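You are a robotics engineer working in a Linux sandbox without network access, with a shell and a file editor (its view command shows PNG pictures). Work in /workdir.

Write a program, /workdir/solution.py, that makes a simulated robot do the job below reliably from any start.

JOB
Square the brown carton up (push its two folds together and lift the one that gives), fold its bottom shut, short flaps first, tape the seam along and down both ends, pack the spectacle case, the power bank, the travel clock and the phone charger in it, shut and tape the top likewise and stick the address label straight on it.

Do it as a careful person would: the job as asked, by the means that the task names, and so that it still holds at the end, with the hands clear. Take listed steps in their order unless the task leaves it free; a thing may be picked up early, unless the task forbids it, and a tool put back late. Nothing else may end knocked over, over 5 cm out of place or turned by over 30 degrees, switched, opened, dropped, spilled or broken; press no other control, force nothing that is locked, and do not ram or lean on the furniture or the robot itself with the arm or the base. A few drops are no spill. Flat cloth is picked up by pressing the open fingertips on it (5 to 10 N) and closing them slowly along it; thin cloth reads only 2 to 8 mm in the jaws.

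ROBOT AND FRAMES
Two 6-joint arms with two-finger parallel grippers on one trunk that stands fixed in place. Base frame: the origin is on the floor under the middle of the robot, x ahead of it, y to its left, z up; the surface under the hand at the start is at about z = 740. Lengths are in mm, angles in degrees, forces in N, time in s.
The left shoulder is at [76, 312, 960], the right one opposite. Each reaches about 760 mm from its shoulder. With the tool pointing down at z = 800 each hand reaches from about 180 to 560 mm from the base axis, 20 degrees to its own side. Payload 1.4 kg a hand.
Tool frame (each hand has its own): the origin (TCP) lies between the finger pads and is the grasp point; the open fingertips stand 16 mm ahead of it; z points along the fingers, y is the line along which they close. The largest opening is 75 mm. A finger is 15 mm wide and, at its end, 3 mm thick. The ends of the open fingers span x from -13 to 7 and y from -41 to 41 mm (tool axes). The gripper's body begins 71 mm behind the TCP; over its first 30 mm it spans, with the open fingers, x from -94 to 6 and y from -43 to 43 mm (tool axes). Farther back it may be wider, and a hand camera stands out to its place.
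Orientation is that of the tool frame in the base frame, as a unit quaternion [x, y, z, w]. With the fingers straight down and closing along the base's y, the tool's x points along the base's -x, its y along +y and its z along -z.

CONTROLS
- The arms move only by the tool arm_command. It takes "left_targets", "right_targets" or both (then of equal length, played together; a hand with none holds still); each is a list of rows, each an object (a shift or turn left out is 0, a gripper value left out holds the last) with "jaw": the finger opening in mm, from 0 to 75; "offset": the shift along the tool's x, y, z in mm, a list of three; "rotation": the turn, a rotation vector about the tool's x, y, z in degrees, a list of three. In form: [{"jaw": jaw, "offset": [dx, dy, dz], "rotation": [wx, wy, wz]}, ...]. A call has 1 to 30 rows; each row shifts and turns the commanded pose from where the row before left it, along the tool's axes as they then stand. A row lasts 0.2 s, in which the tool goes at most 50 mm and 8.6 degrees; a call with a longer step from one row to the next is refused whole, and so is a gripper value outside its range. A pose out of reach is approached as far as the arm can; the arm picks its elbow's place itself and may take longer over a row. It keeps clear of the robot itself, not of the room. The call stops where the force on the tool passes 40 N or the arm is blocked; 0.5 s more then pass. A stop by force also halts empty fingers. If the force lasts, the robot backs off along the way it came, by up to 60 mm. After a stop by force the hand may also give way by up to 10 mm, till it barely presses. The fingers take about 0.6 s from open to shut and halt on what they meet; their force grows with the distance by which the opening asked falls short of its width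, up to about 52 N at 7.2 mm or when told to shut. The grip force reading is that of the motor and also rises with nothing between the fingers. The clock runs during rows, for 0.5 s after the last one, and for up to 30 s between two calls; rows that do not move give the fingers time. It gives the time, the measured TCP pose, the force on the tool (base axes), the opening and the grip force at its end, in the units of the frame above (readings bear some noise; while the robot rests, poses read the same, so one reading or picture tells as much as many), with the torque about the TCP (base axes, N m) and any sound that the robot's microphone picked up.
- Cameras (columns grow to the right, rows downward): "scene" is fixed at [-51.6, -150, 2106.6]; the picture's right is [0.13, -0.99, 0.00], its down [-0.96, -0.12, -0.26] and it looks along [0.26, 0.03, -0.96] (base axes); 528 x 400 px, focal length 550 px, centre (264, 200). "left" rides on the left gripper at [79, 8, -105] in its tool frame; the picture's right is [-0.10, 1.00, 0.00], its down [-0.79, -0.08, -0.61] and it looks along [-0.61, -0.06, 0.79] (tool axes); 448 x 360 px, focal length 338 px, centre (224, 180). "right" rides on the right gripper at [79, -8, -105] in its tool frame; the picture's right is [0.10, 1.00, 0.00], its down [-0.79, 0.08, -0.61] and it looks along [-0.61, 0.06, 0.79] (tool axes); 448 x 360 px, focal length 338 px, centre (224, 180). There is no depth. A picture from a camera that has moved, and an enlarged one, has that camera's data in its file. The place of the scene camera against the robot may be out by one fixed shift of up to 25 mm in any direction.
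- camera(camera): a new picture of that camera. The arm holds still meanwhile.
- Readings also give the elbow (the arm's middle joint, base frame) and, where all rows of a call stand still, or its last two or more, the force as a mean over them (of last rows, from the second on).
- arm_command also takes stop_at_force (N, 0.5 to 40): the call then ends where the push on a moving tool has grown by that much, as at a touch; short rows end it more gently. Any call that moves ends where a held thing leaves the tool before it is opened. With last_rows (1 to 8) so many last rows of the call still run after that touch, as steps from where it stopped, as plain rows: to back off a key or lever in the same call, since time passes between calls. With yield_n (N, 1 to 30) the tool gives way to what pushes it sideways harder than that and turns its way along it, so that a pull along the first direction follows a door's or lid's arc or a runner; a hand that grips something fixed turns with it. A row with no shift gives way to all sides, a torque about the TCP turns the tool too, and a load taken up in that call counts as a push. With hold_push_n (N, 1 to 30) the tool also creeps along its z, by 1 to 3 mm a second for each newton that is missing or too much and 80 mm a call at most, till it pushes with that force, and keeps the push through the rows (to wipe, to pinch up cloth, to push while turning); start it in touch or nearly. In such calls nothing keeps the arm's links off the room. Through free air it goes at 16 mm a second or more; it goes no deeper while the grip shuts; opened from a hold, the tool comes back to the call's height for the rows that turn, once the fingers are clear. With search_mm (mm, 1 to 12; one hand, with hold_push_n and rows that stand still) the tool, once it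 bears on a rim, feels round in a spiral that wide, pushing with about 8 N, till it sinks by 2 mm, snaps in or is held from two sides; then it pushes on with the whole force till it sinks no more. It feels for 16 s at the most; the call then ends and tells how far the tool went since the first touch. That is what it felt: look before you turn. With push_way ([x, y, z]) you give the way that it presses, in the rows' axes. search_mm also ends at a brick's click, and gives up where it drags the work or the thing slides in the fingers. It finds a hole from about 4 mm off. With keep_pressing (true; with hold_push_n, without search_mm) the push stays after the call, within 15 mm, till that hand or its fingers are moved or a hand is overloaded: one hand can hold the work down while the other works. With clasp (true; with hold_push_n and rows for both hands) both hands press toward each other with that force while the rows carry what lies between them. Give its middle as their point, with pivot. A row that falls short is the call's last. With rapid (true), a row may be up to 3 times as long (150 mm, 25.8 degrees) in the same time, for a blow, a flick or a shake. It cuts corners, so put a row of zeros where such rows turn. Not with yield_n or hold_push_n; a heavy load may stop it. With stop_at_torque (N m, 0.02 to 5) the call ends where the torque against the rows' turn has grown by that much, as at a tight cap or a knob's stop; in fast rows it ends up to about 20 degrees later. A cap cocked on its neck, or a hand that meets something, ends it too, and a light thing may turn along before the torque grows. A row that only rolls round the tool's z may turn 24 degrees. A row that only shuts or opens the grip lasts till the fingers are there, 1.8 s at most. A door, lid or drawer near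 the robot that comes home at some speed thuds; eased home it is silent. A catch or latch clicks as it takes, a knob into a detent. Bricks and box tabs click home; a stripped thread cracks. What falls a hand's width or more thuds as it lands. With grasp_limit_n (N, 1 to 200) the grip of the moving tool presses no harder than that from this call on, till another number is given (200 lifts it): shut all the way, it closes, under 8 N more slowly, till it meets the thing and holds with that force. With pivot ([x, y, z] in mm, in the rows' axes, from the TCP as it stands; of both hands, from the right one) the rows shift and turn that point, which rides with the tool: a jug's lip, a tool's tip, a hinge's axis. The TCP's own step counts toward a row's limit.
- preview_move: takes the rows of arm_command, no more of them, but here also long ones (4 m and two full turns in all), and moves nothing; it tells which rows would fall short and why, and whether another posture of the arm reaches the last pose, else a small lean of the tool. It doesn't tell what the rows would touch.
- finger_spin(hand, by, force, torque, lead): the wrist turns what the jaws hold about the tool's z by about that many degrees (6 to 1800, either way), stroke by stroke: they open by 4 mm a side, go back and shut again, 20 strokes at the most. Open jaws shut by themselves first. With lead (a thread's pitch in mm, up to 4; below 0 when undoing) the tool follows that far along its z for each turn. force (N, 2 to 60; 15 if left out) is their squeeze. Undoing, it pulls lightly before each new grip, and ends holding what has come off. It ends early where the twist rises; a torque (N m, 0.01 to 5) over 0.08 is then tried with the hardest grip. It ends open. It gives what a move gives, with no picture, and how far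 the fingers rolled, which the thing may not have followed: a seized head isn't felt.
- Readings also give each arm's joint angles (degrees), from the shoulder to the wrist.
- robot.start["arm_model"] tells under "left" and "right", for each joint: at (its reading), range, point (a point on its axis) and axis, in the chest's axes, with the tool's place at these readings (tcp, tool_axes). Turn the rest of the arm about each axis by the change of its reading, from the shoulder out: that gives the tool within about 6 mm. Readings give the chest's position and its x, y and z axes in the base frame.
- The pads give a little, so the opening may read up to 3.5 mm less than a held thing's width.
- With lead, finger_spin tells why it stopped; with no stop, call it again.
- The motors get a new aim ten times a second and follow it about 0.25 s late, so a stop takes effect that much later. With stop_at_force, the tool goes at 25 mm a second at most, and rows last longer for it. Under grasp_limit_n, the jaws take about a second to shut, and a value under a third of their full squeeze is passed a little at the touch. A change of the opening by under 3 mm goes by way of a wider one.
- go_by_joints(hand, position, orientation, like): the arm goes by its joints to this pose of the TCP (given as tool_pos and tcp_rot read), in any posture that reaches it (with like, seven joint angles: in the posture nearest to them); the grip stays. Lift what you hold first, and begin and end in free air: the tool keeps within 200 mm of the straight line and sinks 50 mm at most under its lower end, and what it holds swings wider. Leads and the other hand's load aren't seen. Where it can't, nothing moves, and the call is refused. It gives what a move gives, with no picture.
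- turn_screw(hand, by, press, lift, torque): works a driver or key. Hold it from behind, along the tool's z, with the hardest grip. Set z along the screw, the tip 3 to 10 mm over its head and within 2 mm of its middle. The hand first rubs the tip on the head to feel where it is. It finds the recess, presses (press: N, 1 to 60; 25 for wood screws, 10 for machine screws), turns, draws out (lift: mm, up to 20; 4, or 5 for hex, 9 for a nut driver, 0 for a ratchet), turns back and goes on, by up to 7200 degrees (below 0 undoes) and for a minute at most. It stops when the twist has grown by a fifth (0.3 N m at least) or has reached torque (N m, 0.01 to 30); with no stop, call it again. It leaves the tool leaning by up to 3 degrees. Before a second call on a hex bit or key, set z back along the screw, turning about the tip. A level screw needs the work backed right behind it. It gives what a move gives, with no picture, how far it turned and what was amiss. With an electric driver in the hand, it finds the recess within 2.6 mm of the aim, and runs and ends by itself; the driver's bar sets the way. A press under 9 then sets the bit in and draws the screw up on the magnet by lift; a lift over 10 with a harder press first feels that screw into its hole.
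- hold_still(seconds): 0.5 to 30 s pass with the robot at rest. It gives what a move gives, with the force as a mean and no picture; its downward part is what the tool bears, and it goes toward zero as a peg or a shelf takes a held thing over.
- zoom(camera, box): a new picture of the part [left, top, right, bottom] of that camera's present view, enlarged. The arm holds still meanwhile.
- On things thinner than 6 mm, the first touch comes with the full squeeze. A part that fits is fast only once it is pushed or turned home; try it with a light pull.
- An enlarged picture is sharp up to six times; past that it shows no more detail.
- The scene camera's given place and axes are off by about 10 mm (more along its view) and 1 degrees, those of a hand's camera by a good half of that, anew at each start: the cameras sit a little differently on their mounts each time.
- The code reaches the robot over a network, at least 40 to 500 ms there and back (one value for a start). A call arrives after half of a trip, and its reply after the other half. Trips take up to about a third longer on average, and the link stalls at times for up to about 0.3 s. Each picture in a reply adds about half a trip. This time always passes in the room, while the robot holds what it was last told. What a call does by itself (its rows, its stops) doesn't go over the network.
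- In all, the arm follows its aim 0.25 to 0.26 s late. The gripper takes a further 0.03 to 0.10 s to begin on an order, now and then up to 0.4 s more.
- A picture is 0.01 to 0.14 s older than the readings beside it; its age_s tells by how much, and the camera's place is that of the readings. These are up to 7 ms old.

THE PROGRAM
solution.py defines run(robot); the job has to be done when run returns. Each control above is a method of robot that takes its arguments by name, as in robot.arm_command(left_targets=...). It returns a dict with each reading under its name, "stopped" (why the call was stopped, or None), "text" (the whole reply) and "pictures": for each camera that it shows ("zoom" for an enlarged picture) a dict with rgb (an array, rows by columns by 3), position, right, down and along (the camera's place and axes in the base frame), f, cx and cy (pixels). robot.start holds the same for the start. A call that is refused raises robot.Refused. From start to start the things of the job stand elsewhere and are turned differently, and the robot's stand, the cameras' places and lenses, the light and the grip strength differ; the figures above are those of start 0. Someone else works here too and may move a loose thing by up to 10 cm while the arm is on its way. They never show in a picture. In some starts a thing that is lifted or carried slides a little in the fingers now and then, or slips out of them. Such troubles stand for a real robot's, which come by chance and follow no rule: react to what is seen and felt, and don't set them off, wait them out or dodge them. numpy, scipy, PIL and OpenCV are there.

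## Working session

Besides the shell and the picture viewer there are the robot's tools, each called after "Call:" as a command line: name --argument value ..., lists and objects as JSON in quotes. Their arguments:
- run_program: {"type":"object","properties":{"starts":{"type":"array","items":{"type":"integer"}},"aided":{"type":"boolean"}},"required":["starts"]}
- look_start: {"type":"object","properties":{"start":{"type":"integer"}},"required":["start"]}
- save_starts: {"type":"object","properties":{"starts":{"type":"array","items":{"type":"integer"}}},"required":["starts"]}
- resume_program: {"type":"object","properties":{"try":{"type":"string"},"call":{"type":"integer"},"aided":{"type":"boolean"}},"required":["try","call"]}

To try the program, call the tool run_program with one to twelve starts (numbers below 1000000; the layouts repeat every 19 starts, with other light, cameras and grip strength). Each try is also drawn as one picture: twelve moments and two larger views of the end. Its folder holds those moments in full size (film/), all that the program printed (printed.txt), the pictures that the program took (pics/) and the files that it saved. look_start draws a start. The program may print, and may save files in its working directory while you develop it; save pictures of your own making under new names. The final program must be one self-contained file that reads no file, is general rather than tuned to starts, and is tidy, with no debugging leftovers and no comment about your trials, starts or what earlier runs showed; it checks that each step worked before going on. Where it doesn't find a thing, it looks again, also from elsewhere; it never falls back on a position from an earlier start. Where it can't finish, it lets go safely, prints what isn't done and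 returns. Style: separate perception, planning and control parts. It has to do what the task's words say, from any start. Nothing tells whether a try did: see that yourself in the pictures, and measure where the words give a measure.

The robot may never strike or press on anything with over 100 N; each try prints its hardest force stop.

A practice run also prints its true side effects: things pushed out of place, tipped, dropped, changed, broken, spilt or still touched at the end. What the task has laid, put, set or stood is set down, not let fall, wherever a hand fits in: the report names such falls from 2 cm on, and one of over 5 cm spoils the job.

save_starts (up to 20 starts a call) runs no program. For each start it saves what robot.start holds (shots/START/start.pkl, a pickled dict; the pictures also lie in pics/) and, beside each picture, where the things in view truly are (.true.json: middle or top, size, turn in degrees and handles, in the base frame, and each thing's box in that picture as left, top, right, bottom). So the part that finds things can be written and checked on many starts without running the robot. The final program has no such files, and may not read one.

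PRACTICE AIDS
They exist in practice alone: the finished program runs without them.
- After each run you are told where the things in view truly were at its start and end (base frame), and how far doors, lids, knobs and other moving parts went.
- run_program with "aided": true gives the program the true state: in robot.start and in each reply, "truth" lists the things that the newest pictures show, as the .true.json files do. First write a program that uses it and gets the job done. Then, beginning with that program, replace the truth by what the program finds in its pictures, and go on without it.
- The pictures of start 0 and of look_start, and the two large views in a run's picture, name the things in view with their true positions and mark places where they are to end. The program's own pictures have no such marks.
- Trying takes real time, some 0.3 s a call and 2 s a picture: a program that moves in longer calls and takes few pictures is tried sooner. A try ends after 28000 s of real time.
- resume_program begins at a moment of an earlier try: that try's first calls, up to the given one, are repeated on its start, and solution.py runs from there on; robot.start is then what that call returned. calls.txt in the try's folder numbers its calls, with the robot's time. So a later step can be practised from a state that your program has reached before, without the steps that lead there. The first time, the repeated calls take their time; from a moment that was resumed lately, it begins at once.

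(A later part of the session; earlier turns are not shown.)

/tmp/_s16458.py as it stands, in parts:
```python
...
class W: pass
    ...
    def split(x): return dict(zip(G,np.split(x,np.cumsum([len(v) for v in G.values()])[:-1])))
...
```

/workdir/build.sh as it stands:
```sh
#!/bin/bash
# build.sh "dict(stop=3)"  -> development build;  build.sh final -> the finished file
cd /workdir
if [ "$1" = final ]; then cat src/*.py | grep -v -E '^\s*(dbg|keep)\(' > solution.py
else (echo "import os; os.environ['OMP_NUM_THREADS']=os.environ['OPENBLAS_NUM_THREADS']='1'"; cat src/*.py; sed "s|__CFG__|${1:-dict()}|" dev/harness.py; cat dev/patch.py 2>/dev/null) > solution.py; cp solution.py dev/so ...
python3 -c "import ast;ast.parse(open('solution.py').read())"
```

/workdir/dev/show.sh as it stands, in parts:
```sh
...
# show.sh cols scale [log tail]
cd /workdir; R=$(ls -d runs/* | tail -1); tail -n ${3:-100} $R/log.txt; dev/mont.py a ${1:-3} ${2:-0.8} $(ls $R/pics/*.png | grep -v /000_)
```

```bash
cd /workdir && sed -n 330,560p src/70_job.py
```

```text
                                  for hand in hands})
                raise Setback('a flap is caught')

    def hold_shut(self):
        """Presses both long flaps down with the left fingers, one on each side of the seam."""
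        if self.carton.flaps == SHUT:
            self.see_carton(replace(self.carton, flaps=AJAR), loose=(3, 15, 15))
        self.set_straight()
        chosen, _ = self.planner.best(lambda **settings: {self.left: holding_down(self.carton, **settings)},
                                      dict(tilt=(42, 5)), ignore=('carton',), alone=True)
        dbg('hold', chosen, _)
        first, *further = holding_down(self.carton, **chosen)
        self.travel({self.left: first}, first.jaw)
        for aim in further:
            self.driver.move({self.left: aim})
            dbg('hold', self.left.error(), tr())
        if abs(self.left.error()[2]) > 12:
            raise Setback('the flaps do not lie flat')
        self.see_carton(replace(self.carton, flaps=SHUT), hands=[self.right])
        self.possible = [replace(self.carton, flaps=AJAR)]

    def roll(self, aims, speed=SLOW, laying=True):
        """Rolls the gun along a part of its way. The tape is heard to rip off the roll as it is laid, and to snap if it parts."""
        self.driver.move({self.right: aims}, speed, rest=1)
        dbg('roll', place(inv(self.carton.top), place(self.right.pose, self.right.aim.at)), self.right.error(), ''.join(s[0] for s in self.driver.sounds), tr())
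        if norm(self.right.error()) > 20:
            raise Setback('the roller left its way')
        if 'snap' in self.driver.sounds or (laying and 'rip' not in self.driver.sounds):
            raise Setback('the tape did not run on')
        if laying:
            self.driver.sounds.clear()

    def tape(self, end):
        """Lays one strip up the right wall, along the seam and down the left wall."""
        if end not in self.taped:
            self.ready_gun(tolerance=8)
            self.hold_shut()
            way = self.plan_taping()
            self.pick_up(self.right, self.gun, lambda: (way.grip,))
            far, near = way.approach()
            self.travel({self.right: far})
            self.driver.move({self.right: near})
            self.driver.settle(self.right, tolerance=1.5)
            self.lay_strip(way)
            self.taped.add(end)
            self.part_strip(way)
            self.travel({self.right: way.overhead()})
            self.set_down(self.right, self.gun, way.grip, self.gun.pose)
        self.see_carton(replace(self.carton, flaps=SHUT))
        if not self.looks_taped():
            self.taped.remove(end)
            raise Setback('the tape does not cover the seam and both ends')

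    def looks_taped(self):
        dbg('taped', '%.2f' % taped_share(self.carton_views, self.carton))
        if taped_share(self.carton_views, self.carton) > 0.8:
            return True
        top = self.carton.top
        views = self.look(self.both(lambda side: (place(top, [(x, side * LENGTH / 2, -30) for x in (-70, 0, 70)]),
                                                  place(top, (-70, 310 * side, 260)))))
        dbg('taped again', '%.2f' % taped_share(self.carton_views + views, self.carton))
        return taped_share(self.carton_views + views, self.carton) > 0.8

    def lay_strip(self, way):
        left, right, move = self.left, self.right, self.driver.move
        self.driver.sounds.clear()
        move({right: way.up_the_wall()[:3]}, rest=1)
        del self.driver.sounds[:-1]     # it does no harm if the tape parts at the first touch and takes again
        self.roll(way.up_the_wall()[3:], 1.5 * CREEP)
        self.roll(way.onto_the_top(), 1.5 * CREEP, laying=False)
        self.driver.settle(right, tolerance=3)
        self.roll(way.first_half())
        move({left: [left.here(), left.here().moved((0, 25, 35))]})
        self.stand_aside(left)
        self.roll(way.second_half())
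        way.frame = shift(z=0.7 * right.error()[2]) @ way.frame     # to the level of the top as the roller feels it
        move({right: way.off_the_top()}, CREEP, rest=1)
        dbg('edge', right.error())
        if right.error()[2] > 8:        # the roller hangs on the edge
            move({right: right.aim.moved(along(way.frame, 0, 8, 0))}, CREEP, rest=1)
        self.roll(way.off_the_top()[-1:], CREEP, laying=False)
        self.pin_carton(way)
        self.roll(way.down_the_wall()[:-1], 1.5 * CREEP)
        move({right: way.down_the_wall()[-1]}, 1.5 * CREEP, rest=1)
        dbg('end', right.error(), self.driver.sounds)

    def pin_carton(self, way):
        """Presses the left fingertips on the top, by a way past the right arm that the robot's guard allows."""
        left, settings, plans = self.left, way.planned_pinning, []
        self.driver.grip(left, 0)
        for _ in range(6):
            over, *further = way.pinning(**settings)
            with suppress(Setback):
                route = self.planner.route(left, left.solve(over.pose), 0)
                plans.append((self.driver.would_miss(left, route, further), route, settings))
                dbg('pin', plans[-1][0], settings)
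                if plans[-1][0] < 4:
                    break
            others = {name: (self.rng.normal(usual, spread / 2), spread) for name, (usual, spread) in way.PINNING.items()}
            settings, _ = self.planner.best(lambda **chosen: {left: way.pinning(**chosen)}, others, touching=('carton',))
        _, route, way.planned_pinning = min(plans, key=lambda plan: plan[0])
        self.driver.swing({left: route})
        self.driver.move({left: way.pinning(**way.planned_pinning)[1:]})

    def part_strip(self, way):
        easing, *parting = way.parting()
        with suppress(FellShort):
            self.driver.move({self.right: easing})
            self.driver.move({self.left: [self.left.here(), way.pinning(**way.planned_pinning)[0]]})
        self.stand_aside(self.left)
        self.driver.move({self.right: parting})
        dbg('parted', self.right.error(), self.driver.sounds)
        if 'snap' not in self.driver.sounds:
            raise Setback('the tape did not part')

    def plan_taping(self):
        def paths(**settings):
            way = Taping(self.carton, **settings)
            self.right.load = self.gun.load(way.grip)
            over, _, pressing = way.pinning(**way.planned_pinning)
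            return {self.left: [aside(1), aside(1), over, pressing, pressing, pressing, over],
                    self.right: [way.up_the_wall()[1], *way.off_the_top()[::3], *way.down_the_wall()[::3],
                                 *way.parting()[:1] * 2]}

        chosen, _ = self.planner.best(paths, Taping.SETTINGS, ignore=(self.gun.name,), touching=('carton', 'table'))
        dbg('taping', chosen, _)
        self.right.load = Load()
        return Taping(self.carton, **chosen)

    def hand_over(self, item, grip):
        """The left hand lays an item where the right one can take it by a grip. It clears a place if it has to."""
        def penalty(pose):
            return (self.crowding(item, pose, room=25) + self.best_side(self.right, item, pose, grip, spare_reach=10)[1]
                    + (norm(pose[:2, 3] - (320, 70)) / 60) ** 2)

        for other in self.unpacked():
            if (other is not item and self.handing_place.distance(other.solids()[0]).min() < 0
                    and penalty(on_table(*best_starts(self.BETWEEN_HANDS, penalty)[0])) > 15):
                self.put_aside(other, self.round_the_station())
        self.move_item(item, self.BETWEEN_HANDS, penalty)

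    def plan_packing(self, item):
        chosen, cost = self.planner.best(lambda yaw: {self.right: Packing(self.carton, item, yaw).way_in()},
                                         dict(yaw=(0, 2.5)), ignore=('carton', *Packing.SLOTS), alone=True)
        dbg('packing', item.name, chosen, cost)
        return Packing(self.carton, item, **chosen), cost

    def pack(self, item):
        """Sets an item down in its place in the carton."""
        if item not in self.unpacked():
            return
        right, move, bearable = self.right, self.driver.move, iter((3, 9, 15, 21))
        way, cost = self.plan_packing(item)
        if cost > 8:
            self.set_straight()
            way, _ = self.plan_packing(item)

        def plan():
            if self.best_side(right, item, item.pose, way.grip)[1] > next(bearable):
                self.hand_over(item, way.grip)
            self.stand_aside(self.left)
            return self.best_side(right, item, item.pose, way.grip)

        self.pick_up(right, item, plan)
        entry, *further = way.way_in()
        self.travel({right: entry}, rest=3)
        self.driver.settle(right, tolerance=2)
        move({right: further}, 1.5 * SLOW)
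        self.driver.settle(right, tolerance=2)
        move({right: way.aim(-5)}, 1.5 * CREEP)
        dbg('placed', right.error(), tr(item.name, 'brown carton'))
        if right.error()[2] > 16 + 8 * self.failures:
            move({right: way.way_in()[::-1]})
            raise Setback(f'the {item.name} does not go down into its place')
        right.load, item.pose = Load(), way.pose
        self.driver.grip(right, item.width + 7)
        if way.heels_low:       # so that they don't wedge between the spectacle case and the wall
            self.driver.grip(right, right.width - 3.3)
        move({right: further[-1]})
        if item is self.items[0]:
            move({right: way.making_room()})
        move({right: [further[0], entry]}, BRISK)
        dbg('out', tr(item.name, 'brown carton'))
        self.note(item)
        self.see_carton(self.carton)
        self.check_packed(item)

    def check_packed(self, item):
        corners, = item.solids()
        dbg('seen', '%.2f' % seen_share(self.carton_views, corners, item.colours))
        if seen_share(self.carton_views, corners, item.colours) < 0.2:
            from_above = self.look({self.right: (corners[::5], item.pose[:3, 3] + 400 * UP)})
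            if seen_share(from_above, corners, item.colours) < 0.2:
                self.lost.append(item)
                raise Setback(f'the {item.name} is not seen in its place')

    def plan_labelling(self):
        plans = []
        for flip in (-1, 1):
            def paths(**settings):
                way = Labelling(self.feeder, flip, **settings)
                return {self.left: way.laying(self.carton) + way.leaving(self.carton)}

            def fetching(**settings):
                way = Labelling(self.feeder, flip, **settings)
                return self.planner.strain({self.left: way.to_feeder() + way.from_feeder()}, (self.feeder.name,), alone=True)

            chosen, cost = self.planner.best(paths, Labelling.SETTINGS, fetching, ignore=('carton',), alone=True)
            dbg('label', flip, chosen, cost)
            plans.append((Labelling(self.feeder, flip, **chosen), cost))
        return min(plans, key=lambda plan: plan[1])[0]

    def take_label(self):
        """Peels the label off the feeder with the left hand."""
        left, right, move = self.left, self.right, self.driver.move
        self.stand_aside(right)
        self.inspect(left, self.feeder)
        way = self.labelling = self.plan_labelling()
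        first, *further = way.to_feeder()
        self.travel({left: first}, first.jaw, rest=3)
        move({left: further})
        self.driver.settle(left)
        self.driver.grip(left, 0)
        move({left: way.from_feeder()})
        dbg('taken', tr('address label'))
        left.load, held = way.load(), way.in_fingers(left.pose)
        views = self.look({right: (held, held.mean(axis=0) + (30, -200, 220))})
        dbg('held', '%.2f' % seen_share(views, held, self.feeder.colours))
        keep('label', (views, held))
        if seen_share(views, held, self.feeder.colours) < 0.15 and self.spot(self.feeder, views, near=50):
            left.load = Load()
```

```bash
cd /workdir && sed -n 355,410p src/55_movements.py; ls v | head -80
```

```text
        return [tip_aim(self.frame, (x, -3, z), ry(-7) @ rz(self.yaw - 90) @ DOWN, 0)
                for x, z in ((10, 56), (-14, 52), (-14, 17), (20, 17), (8, 20), (8, 70))]


class Labelling:
    """The left hand takes the label by its free edge and lays it, drooping end first, beside the seam."""

    SETTINGS = dict(pitch=(27, 3), skew=(0, 12), roll=(0, 6), y=(0, 15))

    def __init__(self, feeder, flip, pitch, skew, roll, y):
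        self.edge = feeder.pose @ shift(-Feeder.LABEL[0] / 2, 0, Feeder.LABEL[2])
        self.attitude, self.roll, self.y = ry(pitch) @ rz(skew) @ ry(90) @ rz(90 * flip), roll, y

    def target(self, carton):
        return carton.top @ shift(-28, self.y) @ rz(-90)

    def to_feeder(self):
        return [Aim(self.edge @ shift(x, 0, z) @ self.attitude @ rz(self.roll), 40) for x, z in ((-55, 22), (-1, 7))]

    def from_feeder(self):
        return [Aim(self.edge @ shift(x, 0, z) @ self.attitude @ rz(self.roll)) for x, z in ((-22, 13), (-75, 25), (-95, 95))]

    def in_fingers(self, tool):
        """The corners of the part of the held label that droops ahead of the fingers."""
        return place(tool @ inv(self.attitude), [(reach, y, -0.7 * reach) for reach in (25, 85) for y in (-30, 30)])

    def load(self):
        drooping = [(reach, y, -0.7 * reach) for reach in (25, 55, 85) for y in (-22, 22)]
        return Load(np.column_stack([place(inv(self.attitude), drooping), np.full(len(drooping), 16)]))

    def laying(self, carton):
        return [Aim(self.target(carton) @ shift(x, 0, z) @ self.attitude)
                for x, z in ((-39, 110), (-39, 78), (-55, 51), (-65, 34), (-67, 21))]

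    def leaving(self, carton):
        return [Aim(self.target(carton) @ shift(x, 0, z) @ self.attitude) for x, z in ((-85, 20), (-105, 24), (-115, 55))]


def pressing_on(label_pose, x, tilt, lean):
    """The right fingertips' way down onto a point along the label."""
    attitude = rz(90) @ rx(tilt) @ ry(lean) @ DOWN
    return [tip_aim(label_pose, (x, 0, up), attitude, 0, -force * UP) for up, force in ((30, 0), (2, 0), (0, 9))]


a.png
b.png
leaf.png
m1.png
m2.png
```

```bash
cd /workdir && sed -n 560,760p src/70_job.py
```

```text
            left.load = Load()
            raise Setback('the label did not come off the feeder')

    def lay_label(self):
        """The left hand lays the label on the top, and the right one pins its far end while the left lets go."""
        left, right, move, way = self.left, self.right, self.driver.move, self.labelling
        if not left.load:
            return
        self.stand_aside(right)
        first, *further = way.laying(self.carton)
        self.travel({left: first}, rest=3)
        self.driver.settle(left)
        move({left: further}, CREEP)
        left.load = Load()
        dbg('laid', left.error(), tr('address label', 'brown carton'))
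        over, near, pressing = self.plan_pressing(way.target(self.carton), 38)
        self.travel({right: over}, 0)
        move({right: [near, pressing]})
        self.driver.grip(left, 10)
        move({left: way.leaving(self.carton)}, CREEP)
        dbg('left', left.error(), tr('address label', 'brown carton'))
        self.stand_aside(left)
        move({right: [near, over]})
        self.press_along(way.target(self.carton), (0, -38))

    def plan_pressing(self, label_pose, x):
        chosen, _ = self.planner.best(lambda **settings: {self.right: pressing_on(label_pose, x, **settings)},
                                      dict(tilt=(25, 10), lean=(-10, 15)), touching=('carton',))
        dbg('press', chosen, _)
        return pressing_on(label_pose, x, **chosen)

    def press_along(self, label_pose, places):
        for x in places:
            over, near, pressing = self.plan_pressing(label_pose, x)
            self.travel({self.right: over}, 0)
            self.driver.move({self.right: [near, pressing]}, rest=2)
            self.driver.move({self.right: [near, over]})
        dbg('pressed', tr('address label', 'brown carton'))

    def check_label(self):
        self.see_carton(self.carton)
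        label = Feeder.label_at(self.carton.top[2, 3] - TABLE)
        label.pose = self.labelling.target(self.carton) @ shift(z=-label.high[2])
        pose, quality = find_thing(label, self.carton_views, where=lambda spot: norm(spot - label.pose[:2, 3]) < 60)
        dbg('label', '%.2f' % quality, pose is not None and (place(inv(self.carton.top), pose[:3, 3]), heading(inv(label.pose) @ pose)))
        if quality < 0.45:
            raise Setback('the label is not seen on the carton')
        if abs(wrap(heading(inv(label.pose) @ pose), 180)) > 10:
            raise Setback('the label is askew')

    def steps(self):
        def shutting(end):
            return [(f'folding the short {end} flaps', lambda: self.fold(ShortFolding)),
                    (f'folding the long {end} flaps', lambda: self.fold(LongFolding)),
                    (f'taping the {end}', lambda: self.tape(end))]

        return [('calibrating', self.calibrate), ('finding the things', self.survey), ('making room', self.make_room),
                ('laying the tape gun ready', self.ready_gun), ('squaring the carton up', self.square_up),
                ('standing it up', lambda: self.tumble(lying=False)), *shutting('bottom'),
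                ('laying the carton down', lambda: self.tumble(lying=True, other_end_shut=True, flaps=UPRIGHT)),
                ('standing it on its bottom', lambda: self.tumble(lying=False)),
                *[(f'packing the {item.name}', lambda item=item: self.pack(item)) for item in self.items],
                *shutting('top'), ('taking the label', self.take_label), ('sticking the label on', self.lay_label),
                ('laying the tape gun back', self.return_gun), ('checking the label', self.check_label),
                ('taking the hands clear', lambda: self.stand_aside(*self.hands))]

    def give_up(self):
        """Lets go safely and leaves the place as tidy as it can."""
        with suppress(Exception):
            self.recover()
        if self.gun_home is not None and not self.right.load:
            with suppress(Exception):
                self.return_gun()
        with suppress(Exception):
            self.stand_aside(*self.hands)


def run(robot):
    job = Job(robot)
    steps = job.steps()
    for number, (_, step) in enumerate(steps):
        try:
            job.attempt(step)
        except Setback as setback:
            job.give_up()
            print(f'Stopped, as {setback}. Not done: ' + ', '.join(name for name, _ in steps[number:]) + '.')
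            return
    print('The carton is packed, taped and labelled.')
```

View /workdir/v/leaf.png

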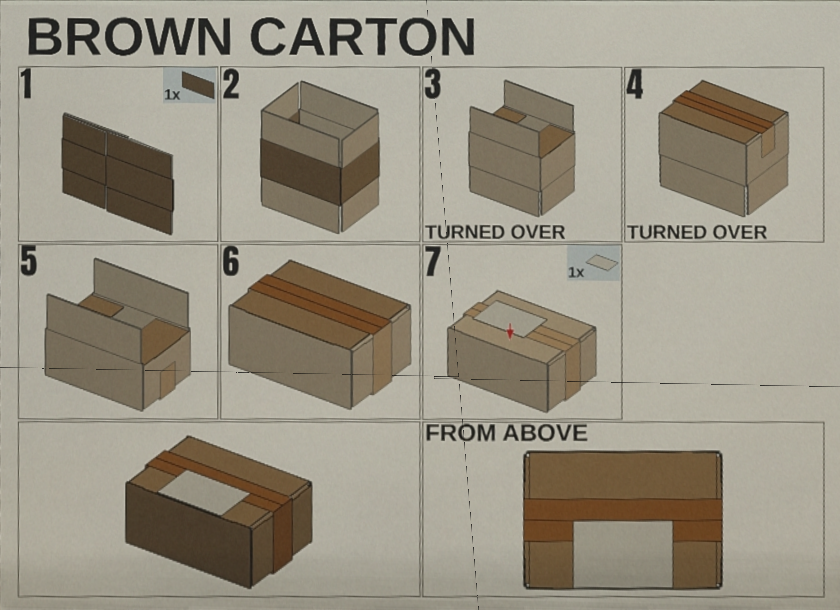

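```bash
cd /workdir && python3 - <<'E'
import glob,cv2,numpy as np
def mont(files,labels,cols,out,sc=1):
    ims=[]
    for f,l in zip(files,labels):
        im=cv2.imread(f); im=cv2.resize(im,None,fx=sc,fy=sc,interpolation=cv2.INTER_AREA)
        im=np.clip(255*(im.astype(float)/np.percentile(im,99))**0.7,0,255).astype(np.uint8)
        cv2.putText(im,l,(3,14),0,.5,(0,255,255),1); ims.append(im)
    H,W=ims[0].shape[:2]; rows=(len(ims)+cols-1)//cols
    M=np.zeros((rows*H,cols*W,3),np.uint8)
    for k,i in enumerate(ims): M[k//cols*H:k//cols*H+H,k%cols*W:k%cols*W+W]=i
    cv2.imwrite(out,M)
for r in sorted(glob.glob('runs/117_*')):
    fs=sorted(glob.glob(r+'/pics/*.png'))
    print(r[-3:],' '.join(f.split('/')[-1][:5].replace('_','') for f in fs[-42:]))
E
```

```text
190 581r 590r 604l 605r 618l 619r 636l 637r 655l 656r 664r 668r 673r 704l 705r 708l 709r 717r 721r 724r 727r 732r 757l 758r 761l 762r 765l 766r 774r 777r 781r 786r 826l 827r 831l 841r 863r 866r 871r 882r 885l 886r
191 392r 409l 410r 421l 422r 426l 434l 446r 449r 465l 466r 470l 476l 488r 491r 508l 509r 513l 520l 533r 539r 552l 553r 566l 567r 585l 586r 604l 605r 613r 617r 624r 666l 667r 671l 682r 705r 708r 713r 724r 727l 728r
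192 382r 388r 403l 404r 409l 416l 428r 431r 446l 447r 451l 457l 471r 474r 493l 494r 497r 501l 508l 521r 530r 544l 545r 557l 558r 576l 577r 596l 597r 605r 609r 618r 662l 663r 667l 677r 701r 704r 709r 721r 724l 725r
193 478l 484l 494l 495r 498l 502l 511l 524r 530r 543l 544r 548l 554l 567r 574r 590l 591r 596l 599l 611r 618r 632l 633r 649l 650r 670l 671r 674r 680r 697r 701r 706r 750l 751r 755l 764r 785r 788r 793r 805r 808l 809r
194 444r 450r 464l 465r 469l 476l 490r 496r 514l 515r 519l 524l 537r 545r 558l 559r 571l 572r 589l 590r 609l 610r 618r 622r 627r 656l 657r 665r 669r 672r 676r 684r 727l 728r 732l 744r 764r 767r 774r 785r 788l 789r
195 379r 395l 396r 400l 406l 419r 426r 443l 444r 448l 454l 467r 471r 489l 490r 494l 502l 516r 525r 539l 540r 552l 553r 571l 572r 591l 592r 595r 600r 616r 620r 627r 669l 670r 674l 684r 706r 709r 714r 725r 728l 729r
196 425r 442l 443r 447l 453l 466r 474r 489l 490r 495l 501l 513r 517r 536l 537r 541l 549l 561r 564r 568l 574l 587r 593r 608l 609r 627l 628r 646l 647r 655r 659r 666r 708l 709r 713l 723r 747r 750r 756r 767r 770l 771r
200 420r 427r 443l 444r 448l 455l 468r 475r 492l 493r 497l 502l 516r 520r 538l 539r 542r 547l 554l 566r 575r 590l 591r 602l 603r 621l 622r 641l 642r 650r 654r 659r 703l 704r 708l 718r 740r 744r 751r 762r 766l 767r
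202 376l 384l 396r 404r 421l 422r 427l 431l 443r 452r 468l 469r 474l 483l 495r 500r 516l 517r 525l 528l 535l 547r 553r 570l 571r 588l 589r 609l 610r 618r 622r 631r 673l 674r 678l 688r 712r 715r 724r 735r 738l 739r
203 388l 401r 406r 424l 425r 429l 436l 448r 453r 469l 470r 474l 480l 493r 502r 519l 520r 524l 529l 542r 547r 560l 561r 579l 580r 598l 599r 602r 611r 627r 632r 638r 677l 678r 682l 693r 716r 720r 726r 737r 740l 741r
205 365r 370l 377l 390r 395r 412l 413r 417l 420l 432r 438r 454l 455r 460r 468r 487l 488r 492l 495l 507r 516r 533l 534r 546l 547r 564l 565r 585l 586r 594r 598r 605r 649l 650r 654l 661r 685r 688r 697r 709r 712l 713r
207 559l 563l 575r 581r 587r 591r 597r 614l 615r 619l 627l 639r 648r 664l 665r 668r 672l 677l 690r 695r 701r 720l 721r 733l 734r 752l 753r 770l 771r 779r 783r 789r 831l 832r 836l 845r 867r 870r 873r 884r 887l 888r
```

```bash
cd /workdir && cat > dev/mm.py <<'E'
import glob,cv2,numpy as np
def mont(files,cols,out,sc=1,gamma=0.7):
    ims=[]
    for f in files:
        im=cv2.imread(f); im=cv2.resize(im,None,fx=sc,fy=sc,interpolation=cv2.INTER_AREA)
        im=np.clip(235*(im.astype(float)/np.percentile(im,99))**gamma,0,255).astype(np.uint8)
        cv2.putText(im,f.split('/')[1][-3:]+' '+f.split('/')[-1][:-4],(3,14),0,.5,(0,255,255),1); ims.append(im)
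    H,W=ims[0].shape[:2]; rows=(len(ims)+cols-1)//cols
    M=np.zeros((rows*H,cols*W,3),np.uint8)
    for k,i in enumerate(ims): M[k//cols*H:k//cols*H+H,k%cols*W:k%cols*W+W]=i
    cv2.imwrite(out,M)
E
python3 - <<'E'
import sys; sys.path.insert(0,'dev'); from mm import *
d={190:604,191:552,192:544,193:632,194:558,195:539,196:608,200:590,202:570,203:560,205:533,207:720}
fs=[f for s,n in d.items() for f in (f'runs/117_start{s}/pics/{n}_left.png',f'runs/117_start{s}/pics/{n+1}_right.png')]
mont(fs[:12],4,'v/a.png',0.9); mont(fs[12:],4,'v/b.png',0.9)
E
```

```text
(no output)
```

View /workdir/v/a.png

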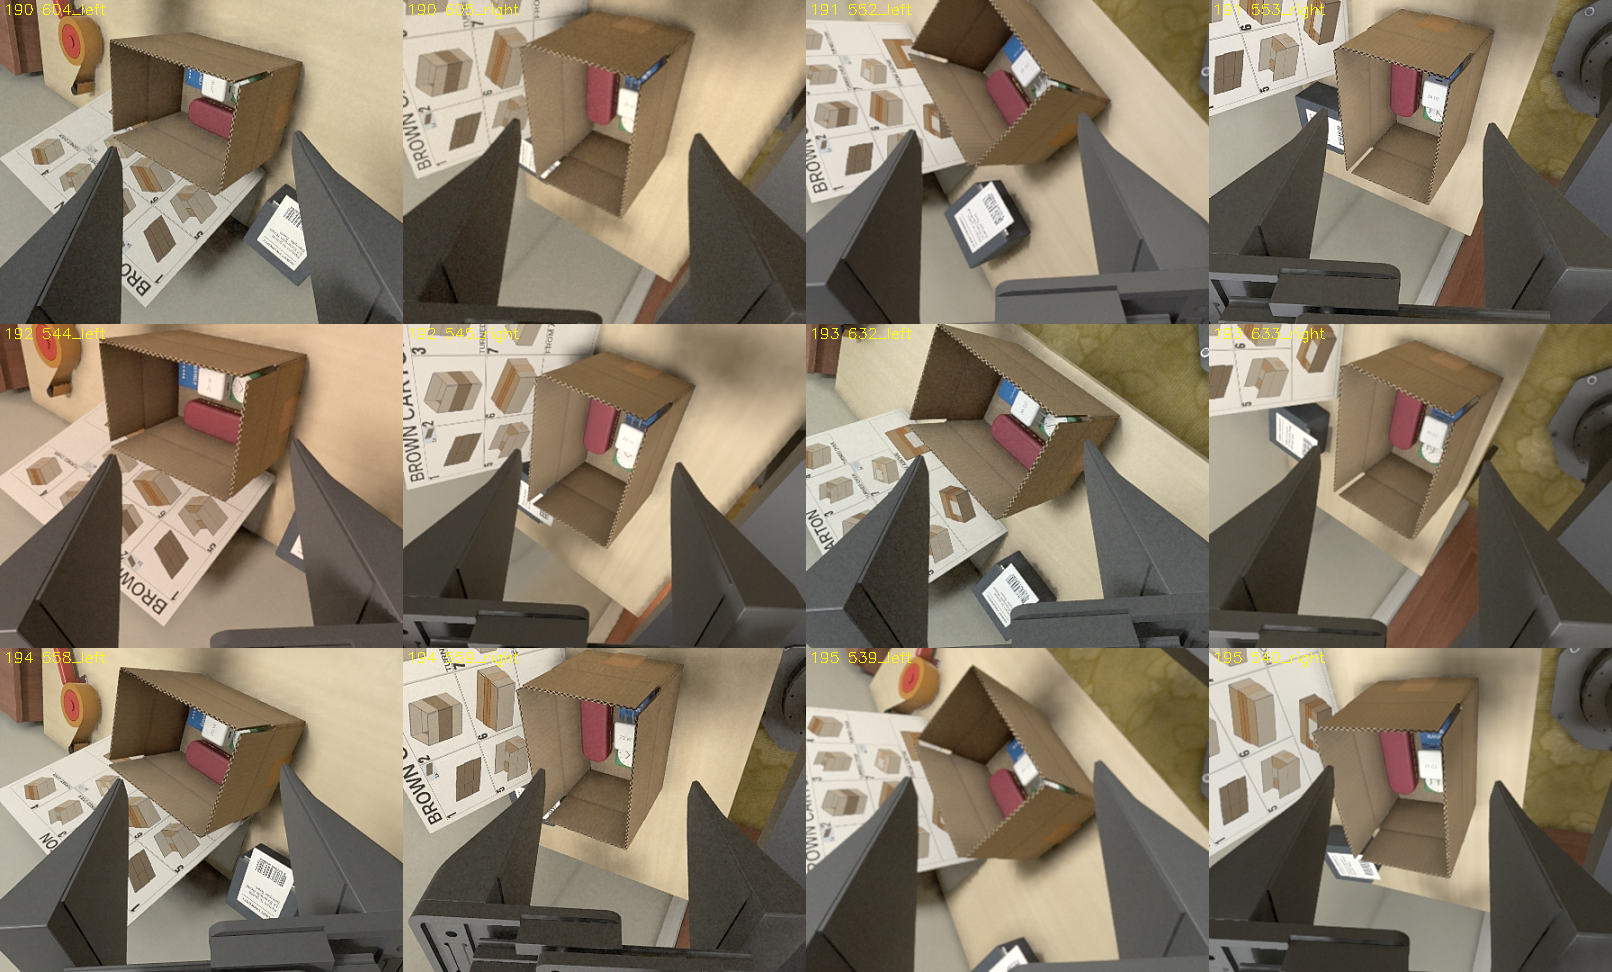

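View /workdir/v/b.png

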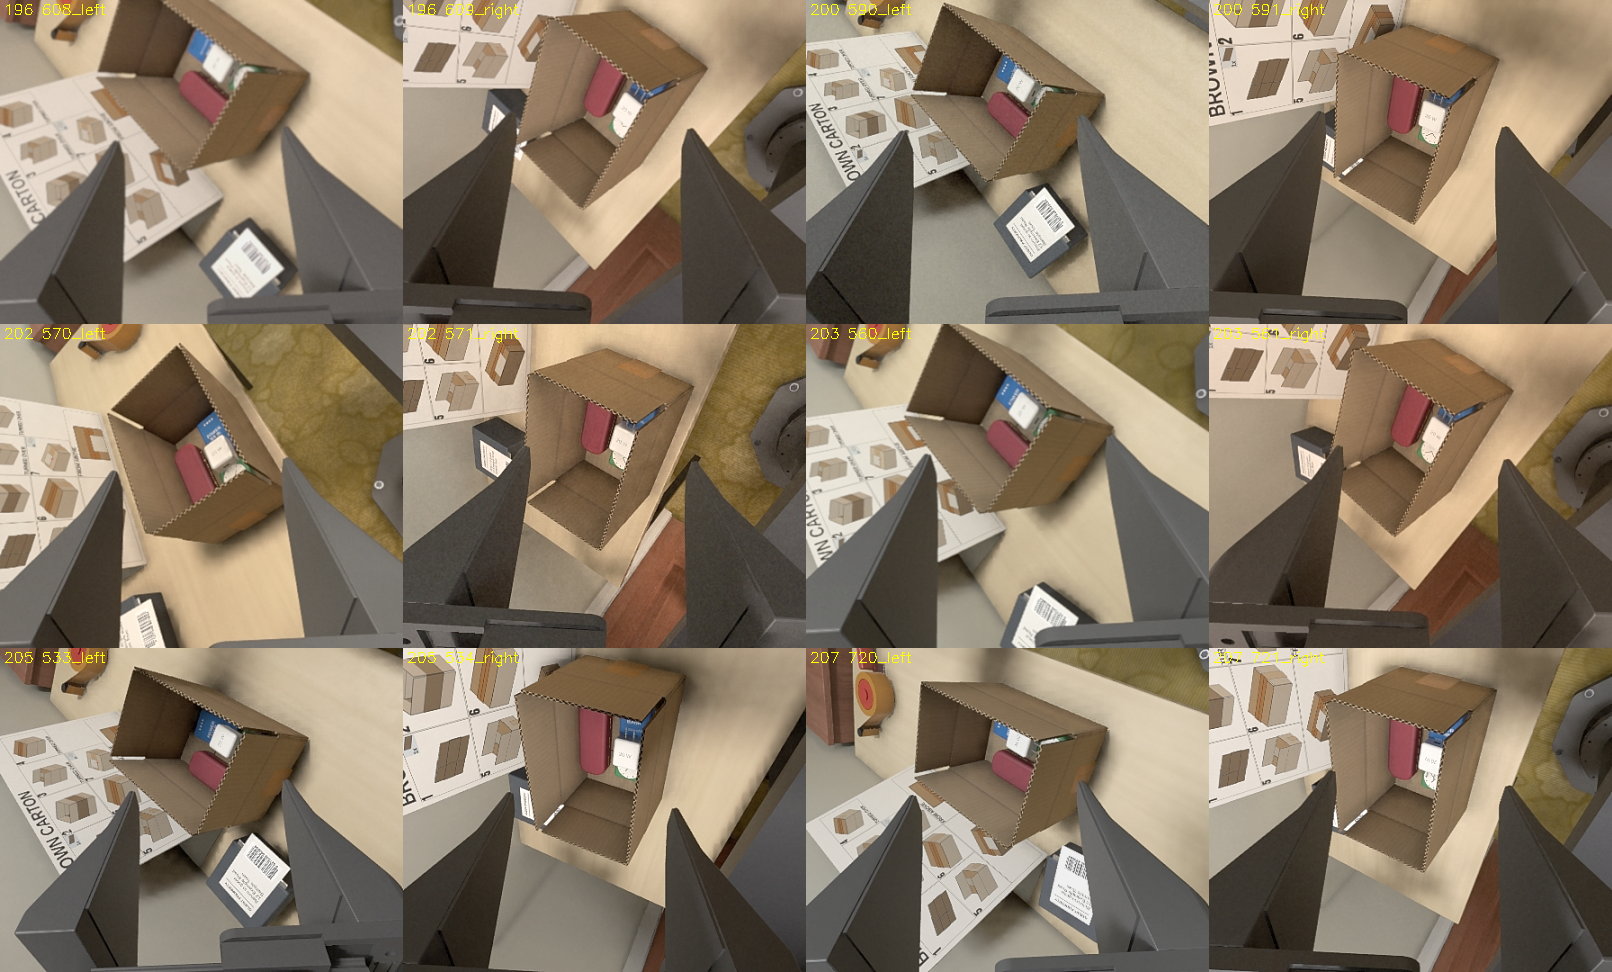

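```bash
cd /workdir; cat dev/patch.py 2>/dev/null | head; ./build.sh "dict()" && tail -60 dev/harness.py
```

```text
    if robot.start['clock'] > 0:
        f = CFG.get('state') or f'/workdir/states/{_key(robot.start)}.pkl'
        job, first, _H.n, _H.truth = _load(f); spy._see(robot.start); job.driver._take(robot.start); first = CFG.get('first', first)
    else: job = Job(spy)
    if 'patch' in globals(): patch(job)
    for k, (name, step) in list(enumerate(job.steps()))[first:CFG.get('stop')]:
        dbg('STEP', k, name)
        try: job.attempt(step, CFG.get('tries', 6))
        except Exception as e:
            dbg(traceback.format_exc()); print('FAIL', k, name, _H.n, repr(e)[:200]); break
        job.driver.wait(0.5)
        _dump((job, k + 1, _H.n, _H.truth), f'/workdir/states/{_key(_H.last)}.pkl'); _dump((job, k + 1, _H.n, _H.truth), f'state_{k + 1}.pkl')
        print(f'{k + 1}@{_H.n}', end=' '); dbg('DONE', k, 'clock', _H.last['clock'], 'real', time.time() - _H.t0, 'cpu', time.process_time())
    print('real', round(time.time() - _H.t0), 'cpu', round(time.process_time()))
def explain(P, paths, ignore=(), touching=(), alone=False):
    o = []; J = {}; W = {}
    for arm, aims in paths.items():
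        J[arm] = q = arm.solve(np.array([a.pose for a in aims])); W[arm] = w = max(arm.width if a.jaw is None else a.jaw for a in aims)
        l = q + arm.effort_for(q, [a.force for a in aims], aims[0].at) / STIFFNESS
        for tag, z in (('', q), ('*', l)):
            m = np.minimum(z - arm.offsets - JOINT_RANGE[0], JOINT_RANGE[1] - z + arm.offsets); i, j = np.unravel_index(m.argmin(), m.shape)
            if m.min() < 5 and (not tag or np.abs(l - q)[i].max() > 1): o.append(f'{arm.name[0]}{i}{tag}J{j + 1}={z[i, j]:.0f}')
        for n in P.obstacles:
            if n in ignore or not P.obstacles[n]: continue
            g = P.room_gap(arm, l if n == 'robot' else q, w, set(P.obstacles) - {n}, touching)
            if g.min() < 7:
                c, r = arm.spheres(q[g.argmin()], w); s = np.abs(np.min([b.distance(c) - r for b in P.obstacles[n]], 0) - g.min()).argmin()
                o.append(f'{arm.name[0]}{g.argmin()}s{s}:{n[-7:]}={g.min():.0f}')
    if not alone:
        a = next(iter(paths)); b = P.other(a); g = P.arm_gap(a, J[a], W[a], J.get(b), W.get(b))
        if g.min() < 8: o.append(f'arms{g.argmin()}={g.min():.0f}')
    C = {a: a.commands_for(J[a], a.effort_for(J[a], [m.force for m in paths[a]], paths[a][0].at)) for a in paths}
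    for a in paths:
        c, r = a.spheres(C[a], W[a], as_read=True)
        for k, b in enumerate(ROBOT_BODY):
            g = b.distance(c[..., :-3, :]) - r[:-3]; i, j = np.unravel_index(g.argmin(), g.shape)
            if g.min() < 16: o.append(f'G{k}{a.name[0]}{i}s{j - len(r)}={g.min():.0f}')
    if len(C) == 2:
        g = sphere_gaps(*[x for a in C for x in a.spheres(C[a], W[a], as_read=True)])
        if g.min() < 12: o.append(f'Garms{g.argmin()}={g.min():.0f}')
    return ' '.join(o)
class _C(float): pass
_best = Planner.best
def _best2(P, paths_for, settings, penalty=None, **k):
    ch, c = _best(P, paths_for, settings, penalty, **k); c = _C(c); c.why = explain(P, paths_for(**ch), **k) + (' pen%.1f' % penalty(**ch) if penalty else ''); return ch, c
Planner.best = _best2
_f0 = _f
def _f(a): return '%.1f %s' % (a, a.why) if isinstance(a, _C) else _f0(a)
def snap(job, name):
    job.driver.wait(0.5); _dump((job, 0, _H.n, _H.truth), f'/workdir/states/{name}.pkl'); print(name, '@', _H.n)
def zoom_at(job, camera, point, half, name):
    p = job.driver.robot.camera(camera=camera)['pictures'][camera]; d = np.array(point) - p['position']; z = d @ p['along']
    u, v, h = p['cx'] + p['f'] * (d @ p['right']) / z, p['cy'] + p['f'] * (d @ p['down']) / z, p['f'] * half / z
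    H, W = np.shape(p['rgb'])[:2]; box = [int(max(u - h, 0)), int(max(v - .8 * h, 0)), int(min(u + h, W)), int(min(v + .8 * h, H))]
    cv2.imwrite(f'z_{name}.png', np.array(job.driver.robot.zoom(camera=camera, box=box)['pictures']['zoom']['rgb'], np.uint8)[..., ::-1])
_route = Planner.route
def _route2(P, arm, goal, jaw=None, ignore=()):
    try: return _route(P, arm, goal, jaw)
    except Setback as e: raise Setback(f"{e} [from: {explain(P, {arm: [Aim(arm.pose, jaw)]}, ignore)}] [to: {explain(P, {arm: [Aim(arm.tool(goal), jaw)]}, ignore)}]")
Planner.route = _route2
```

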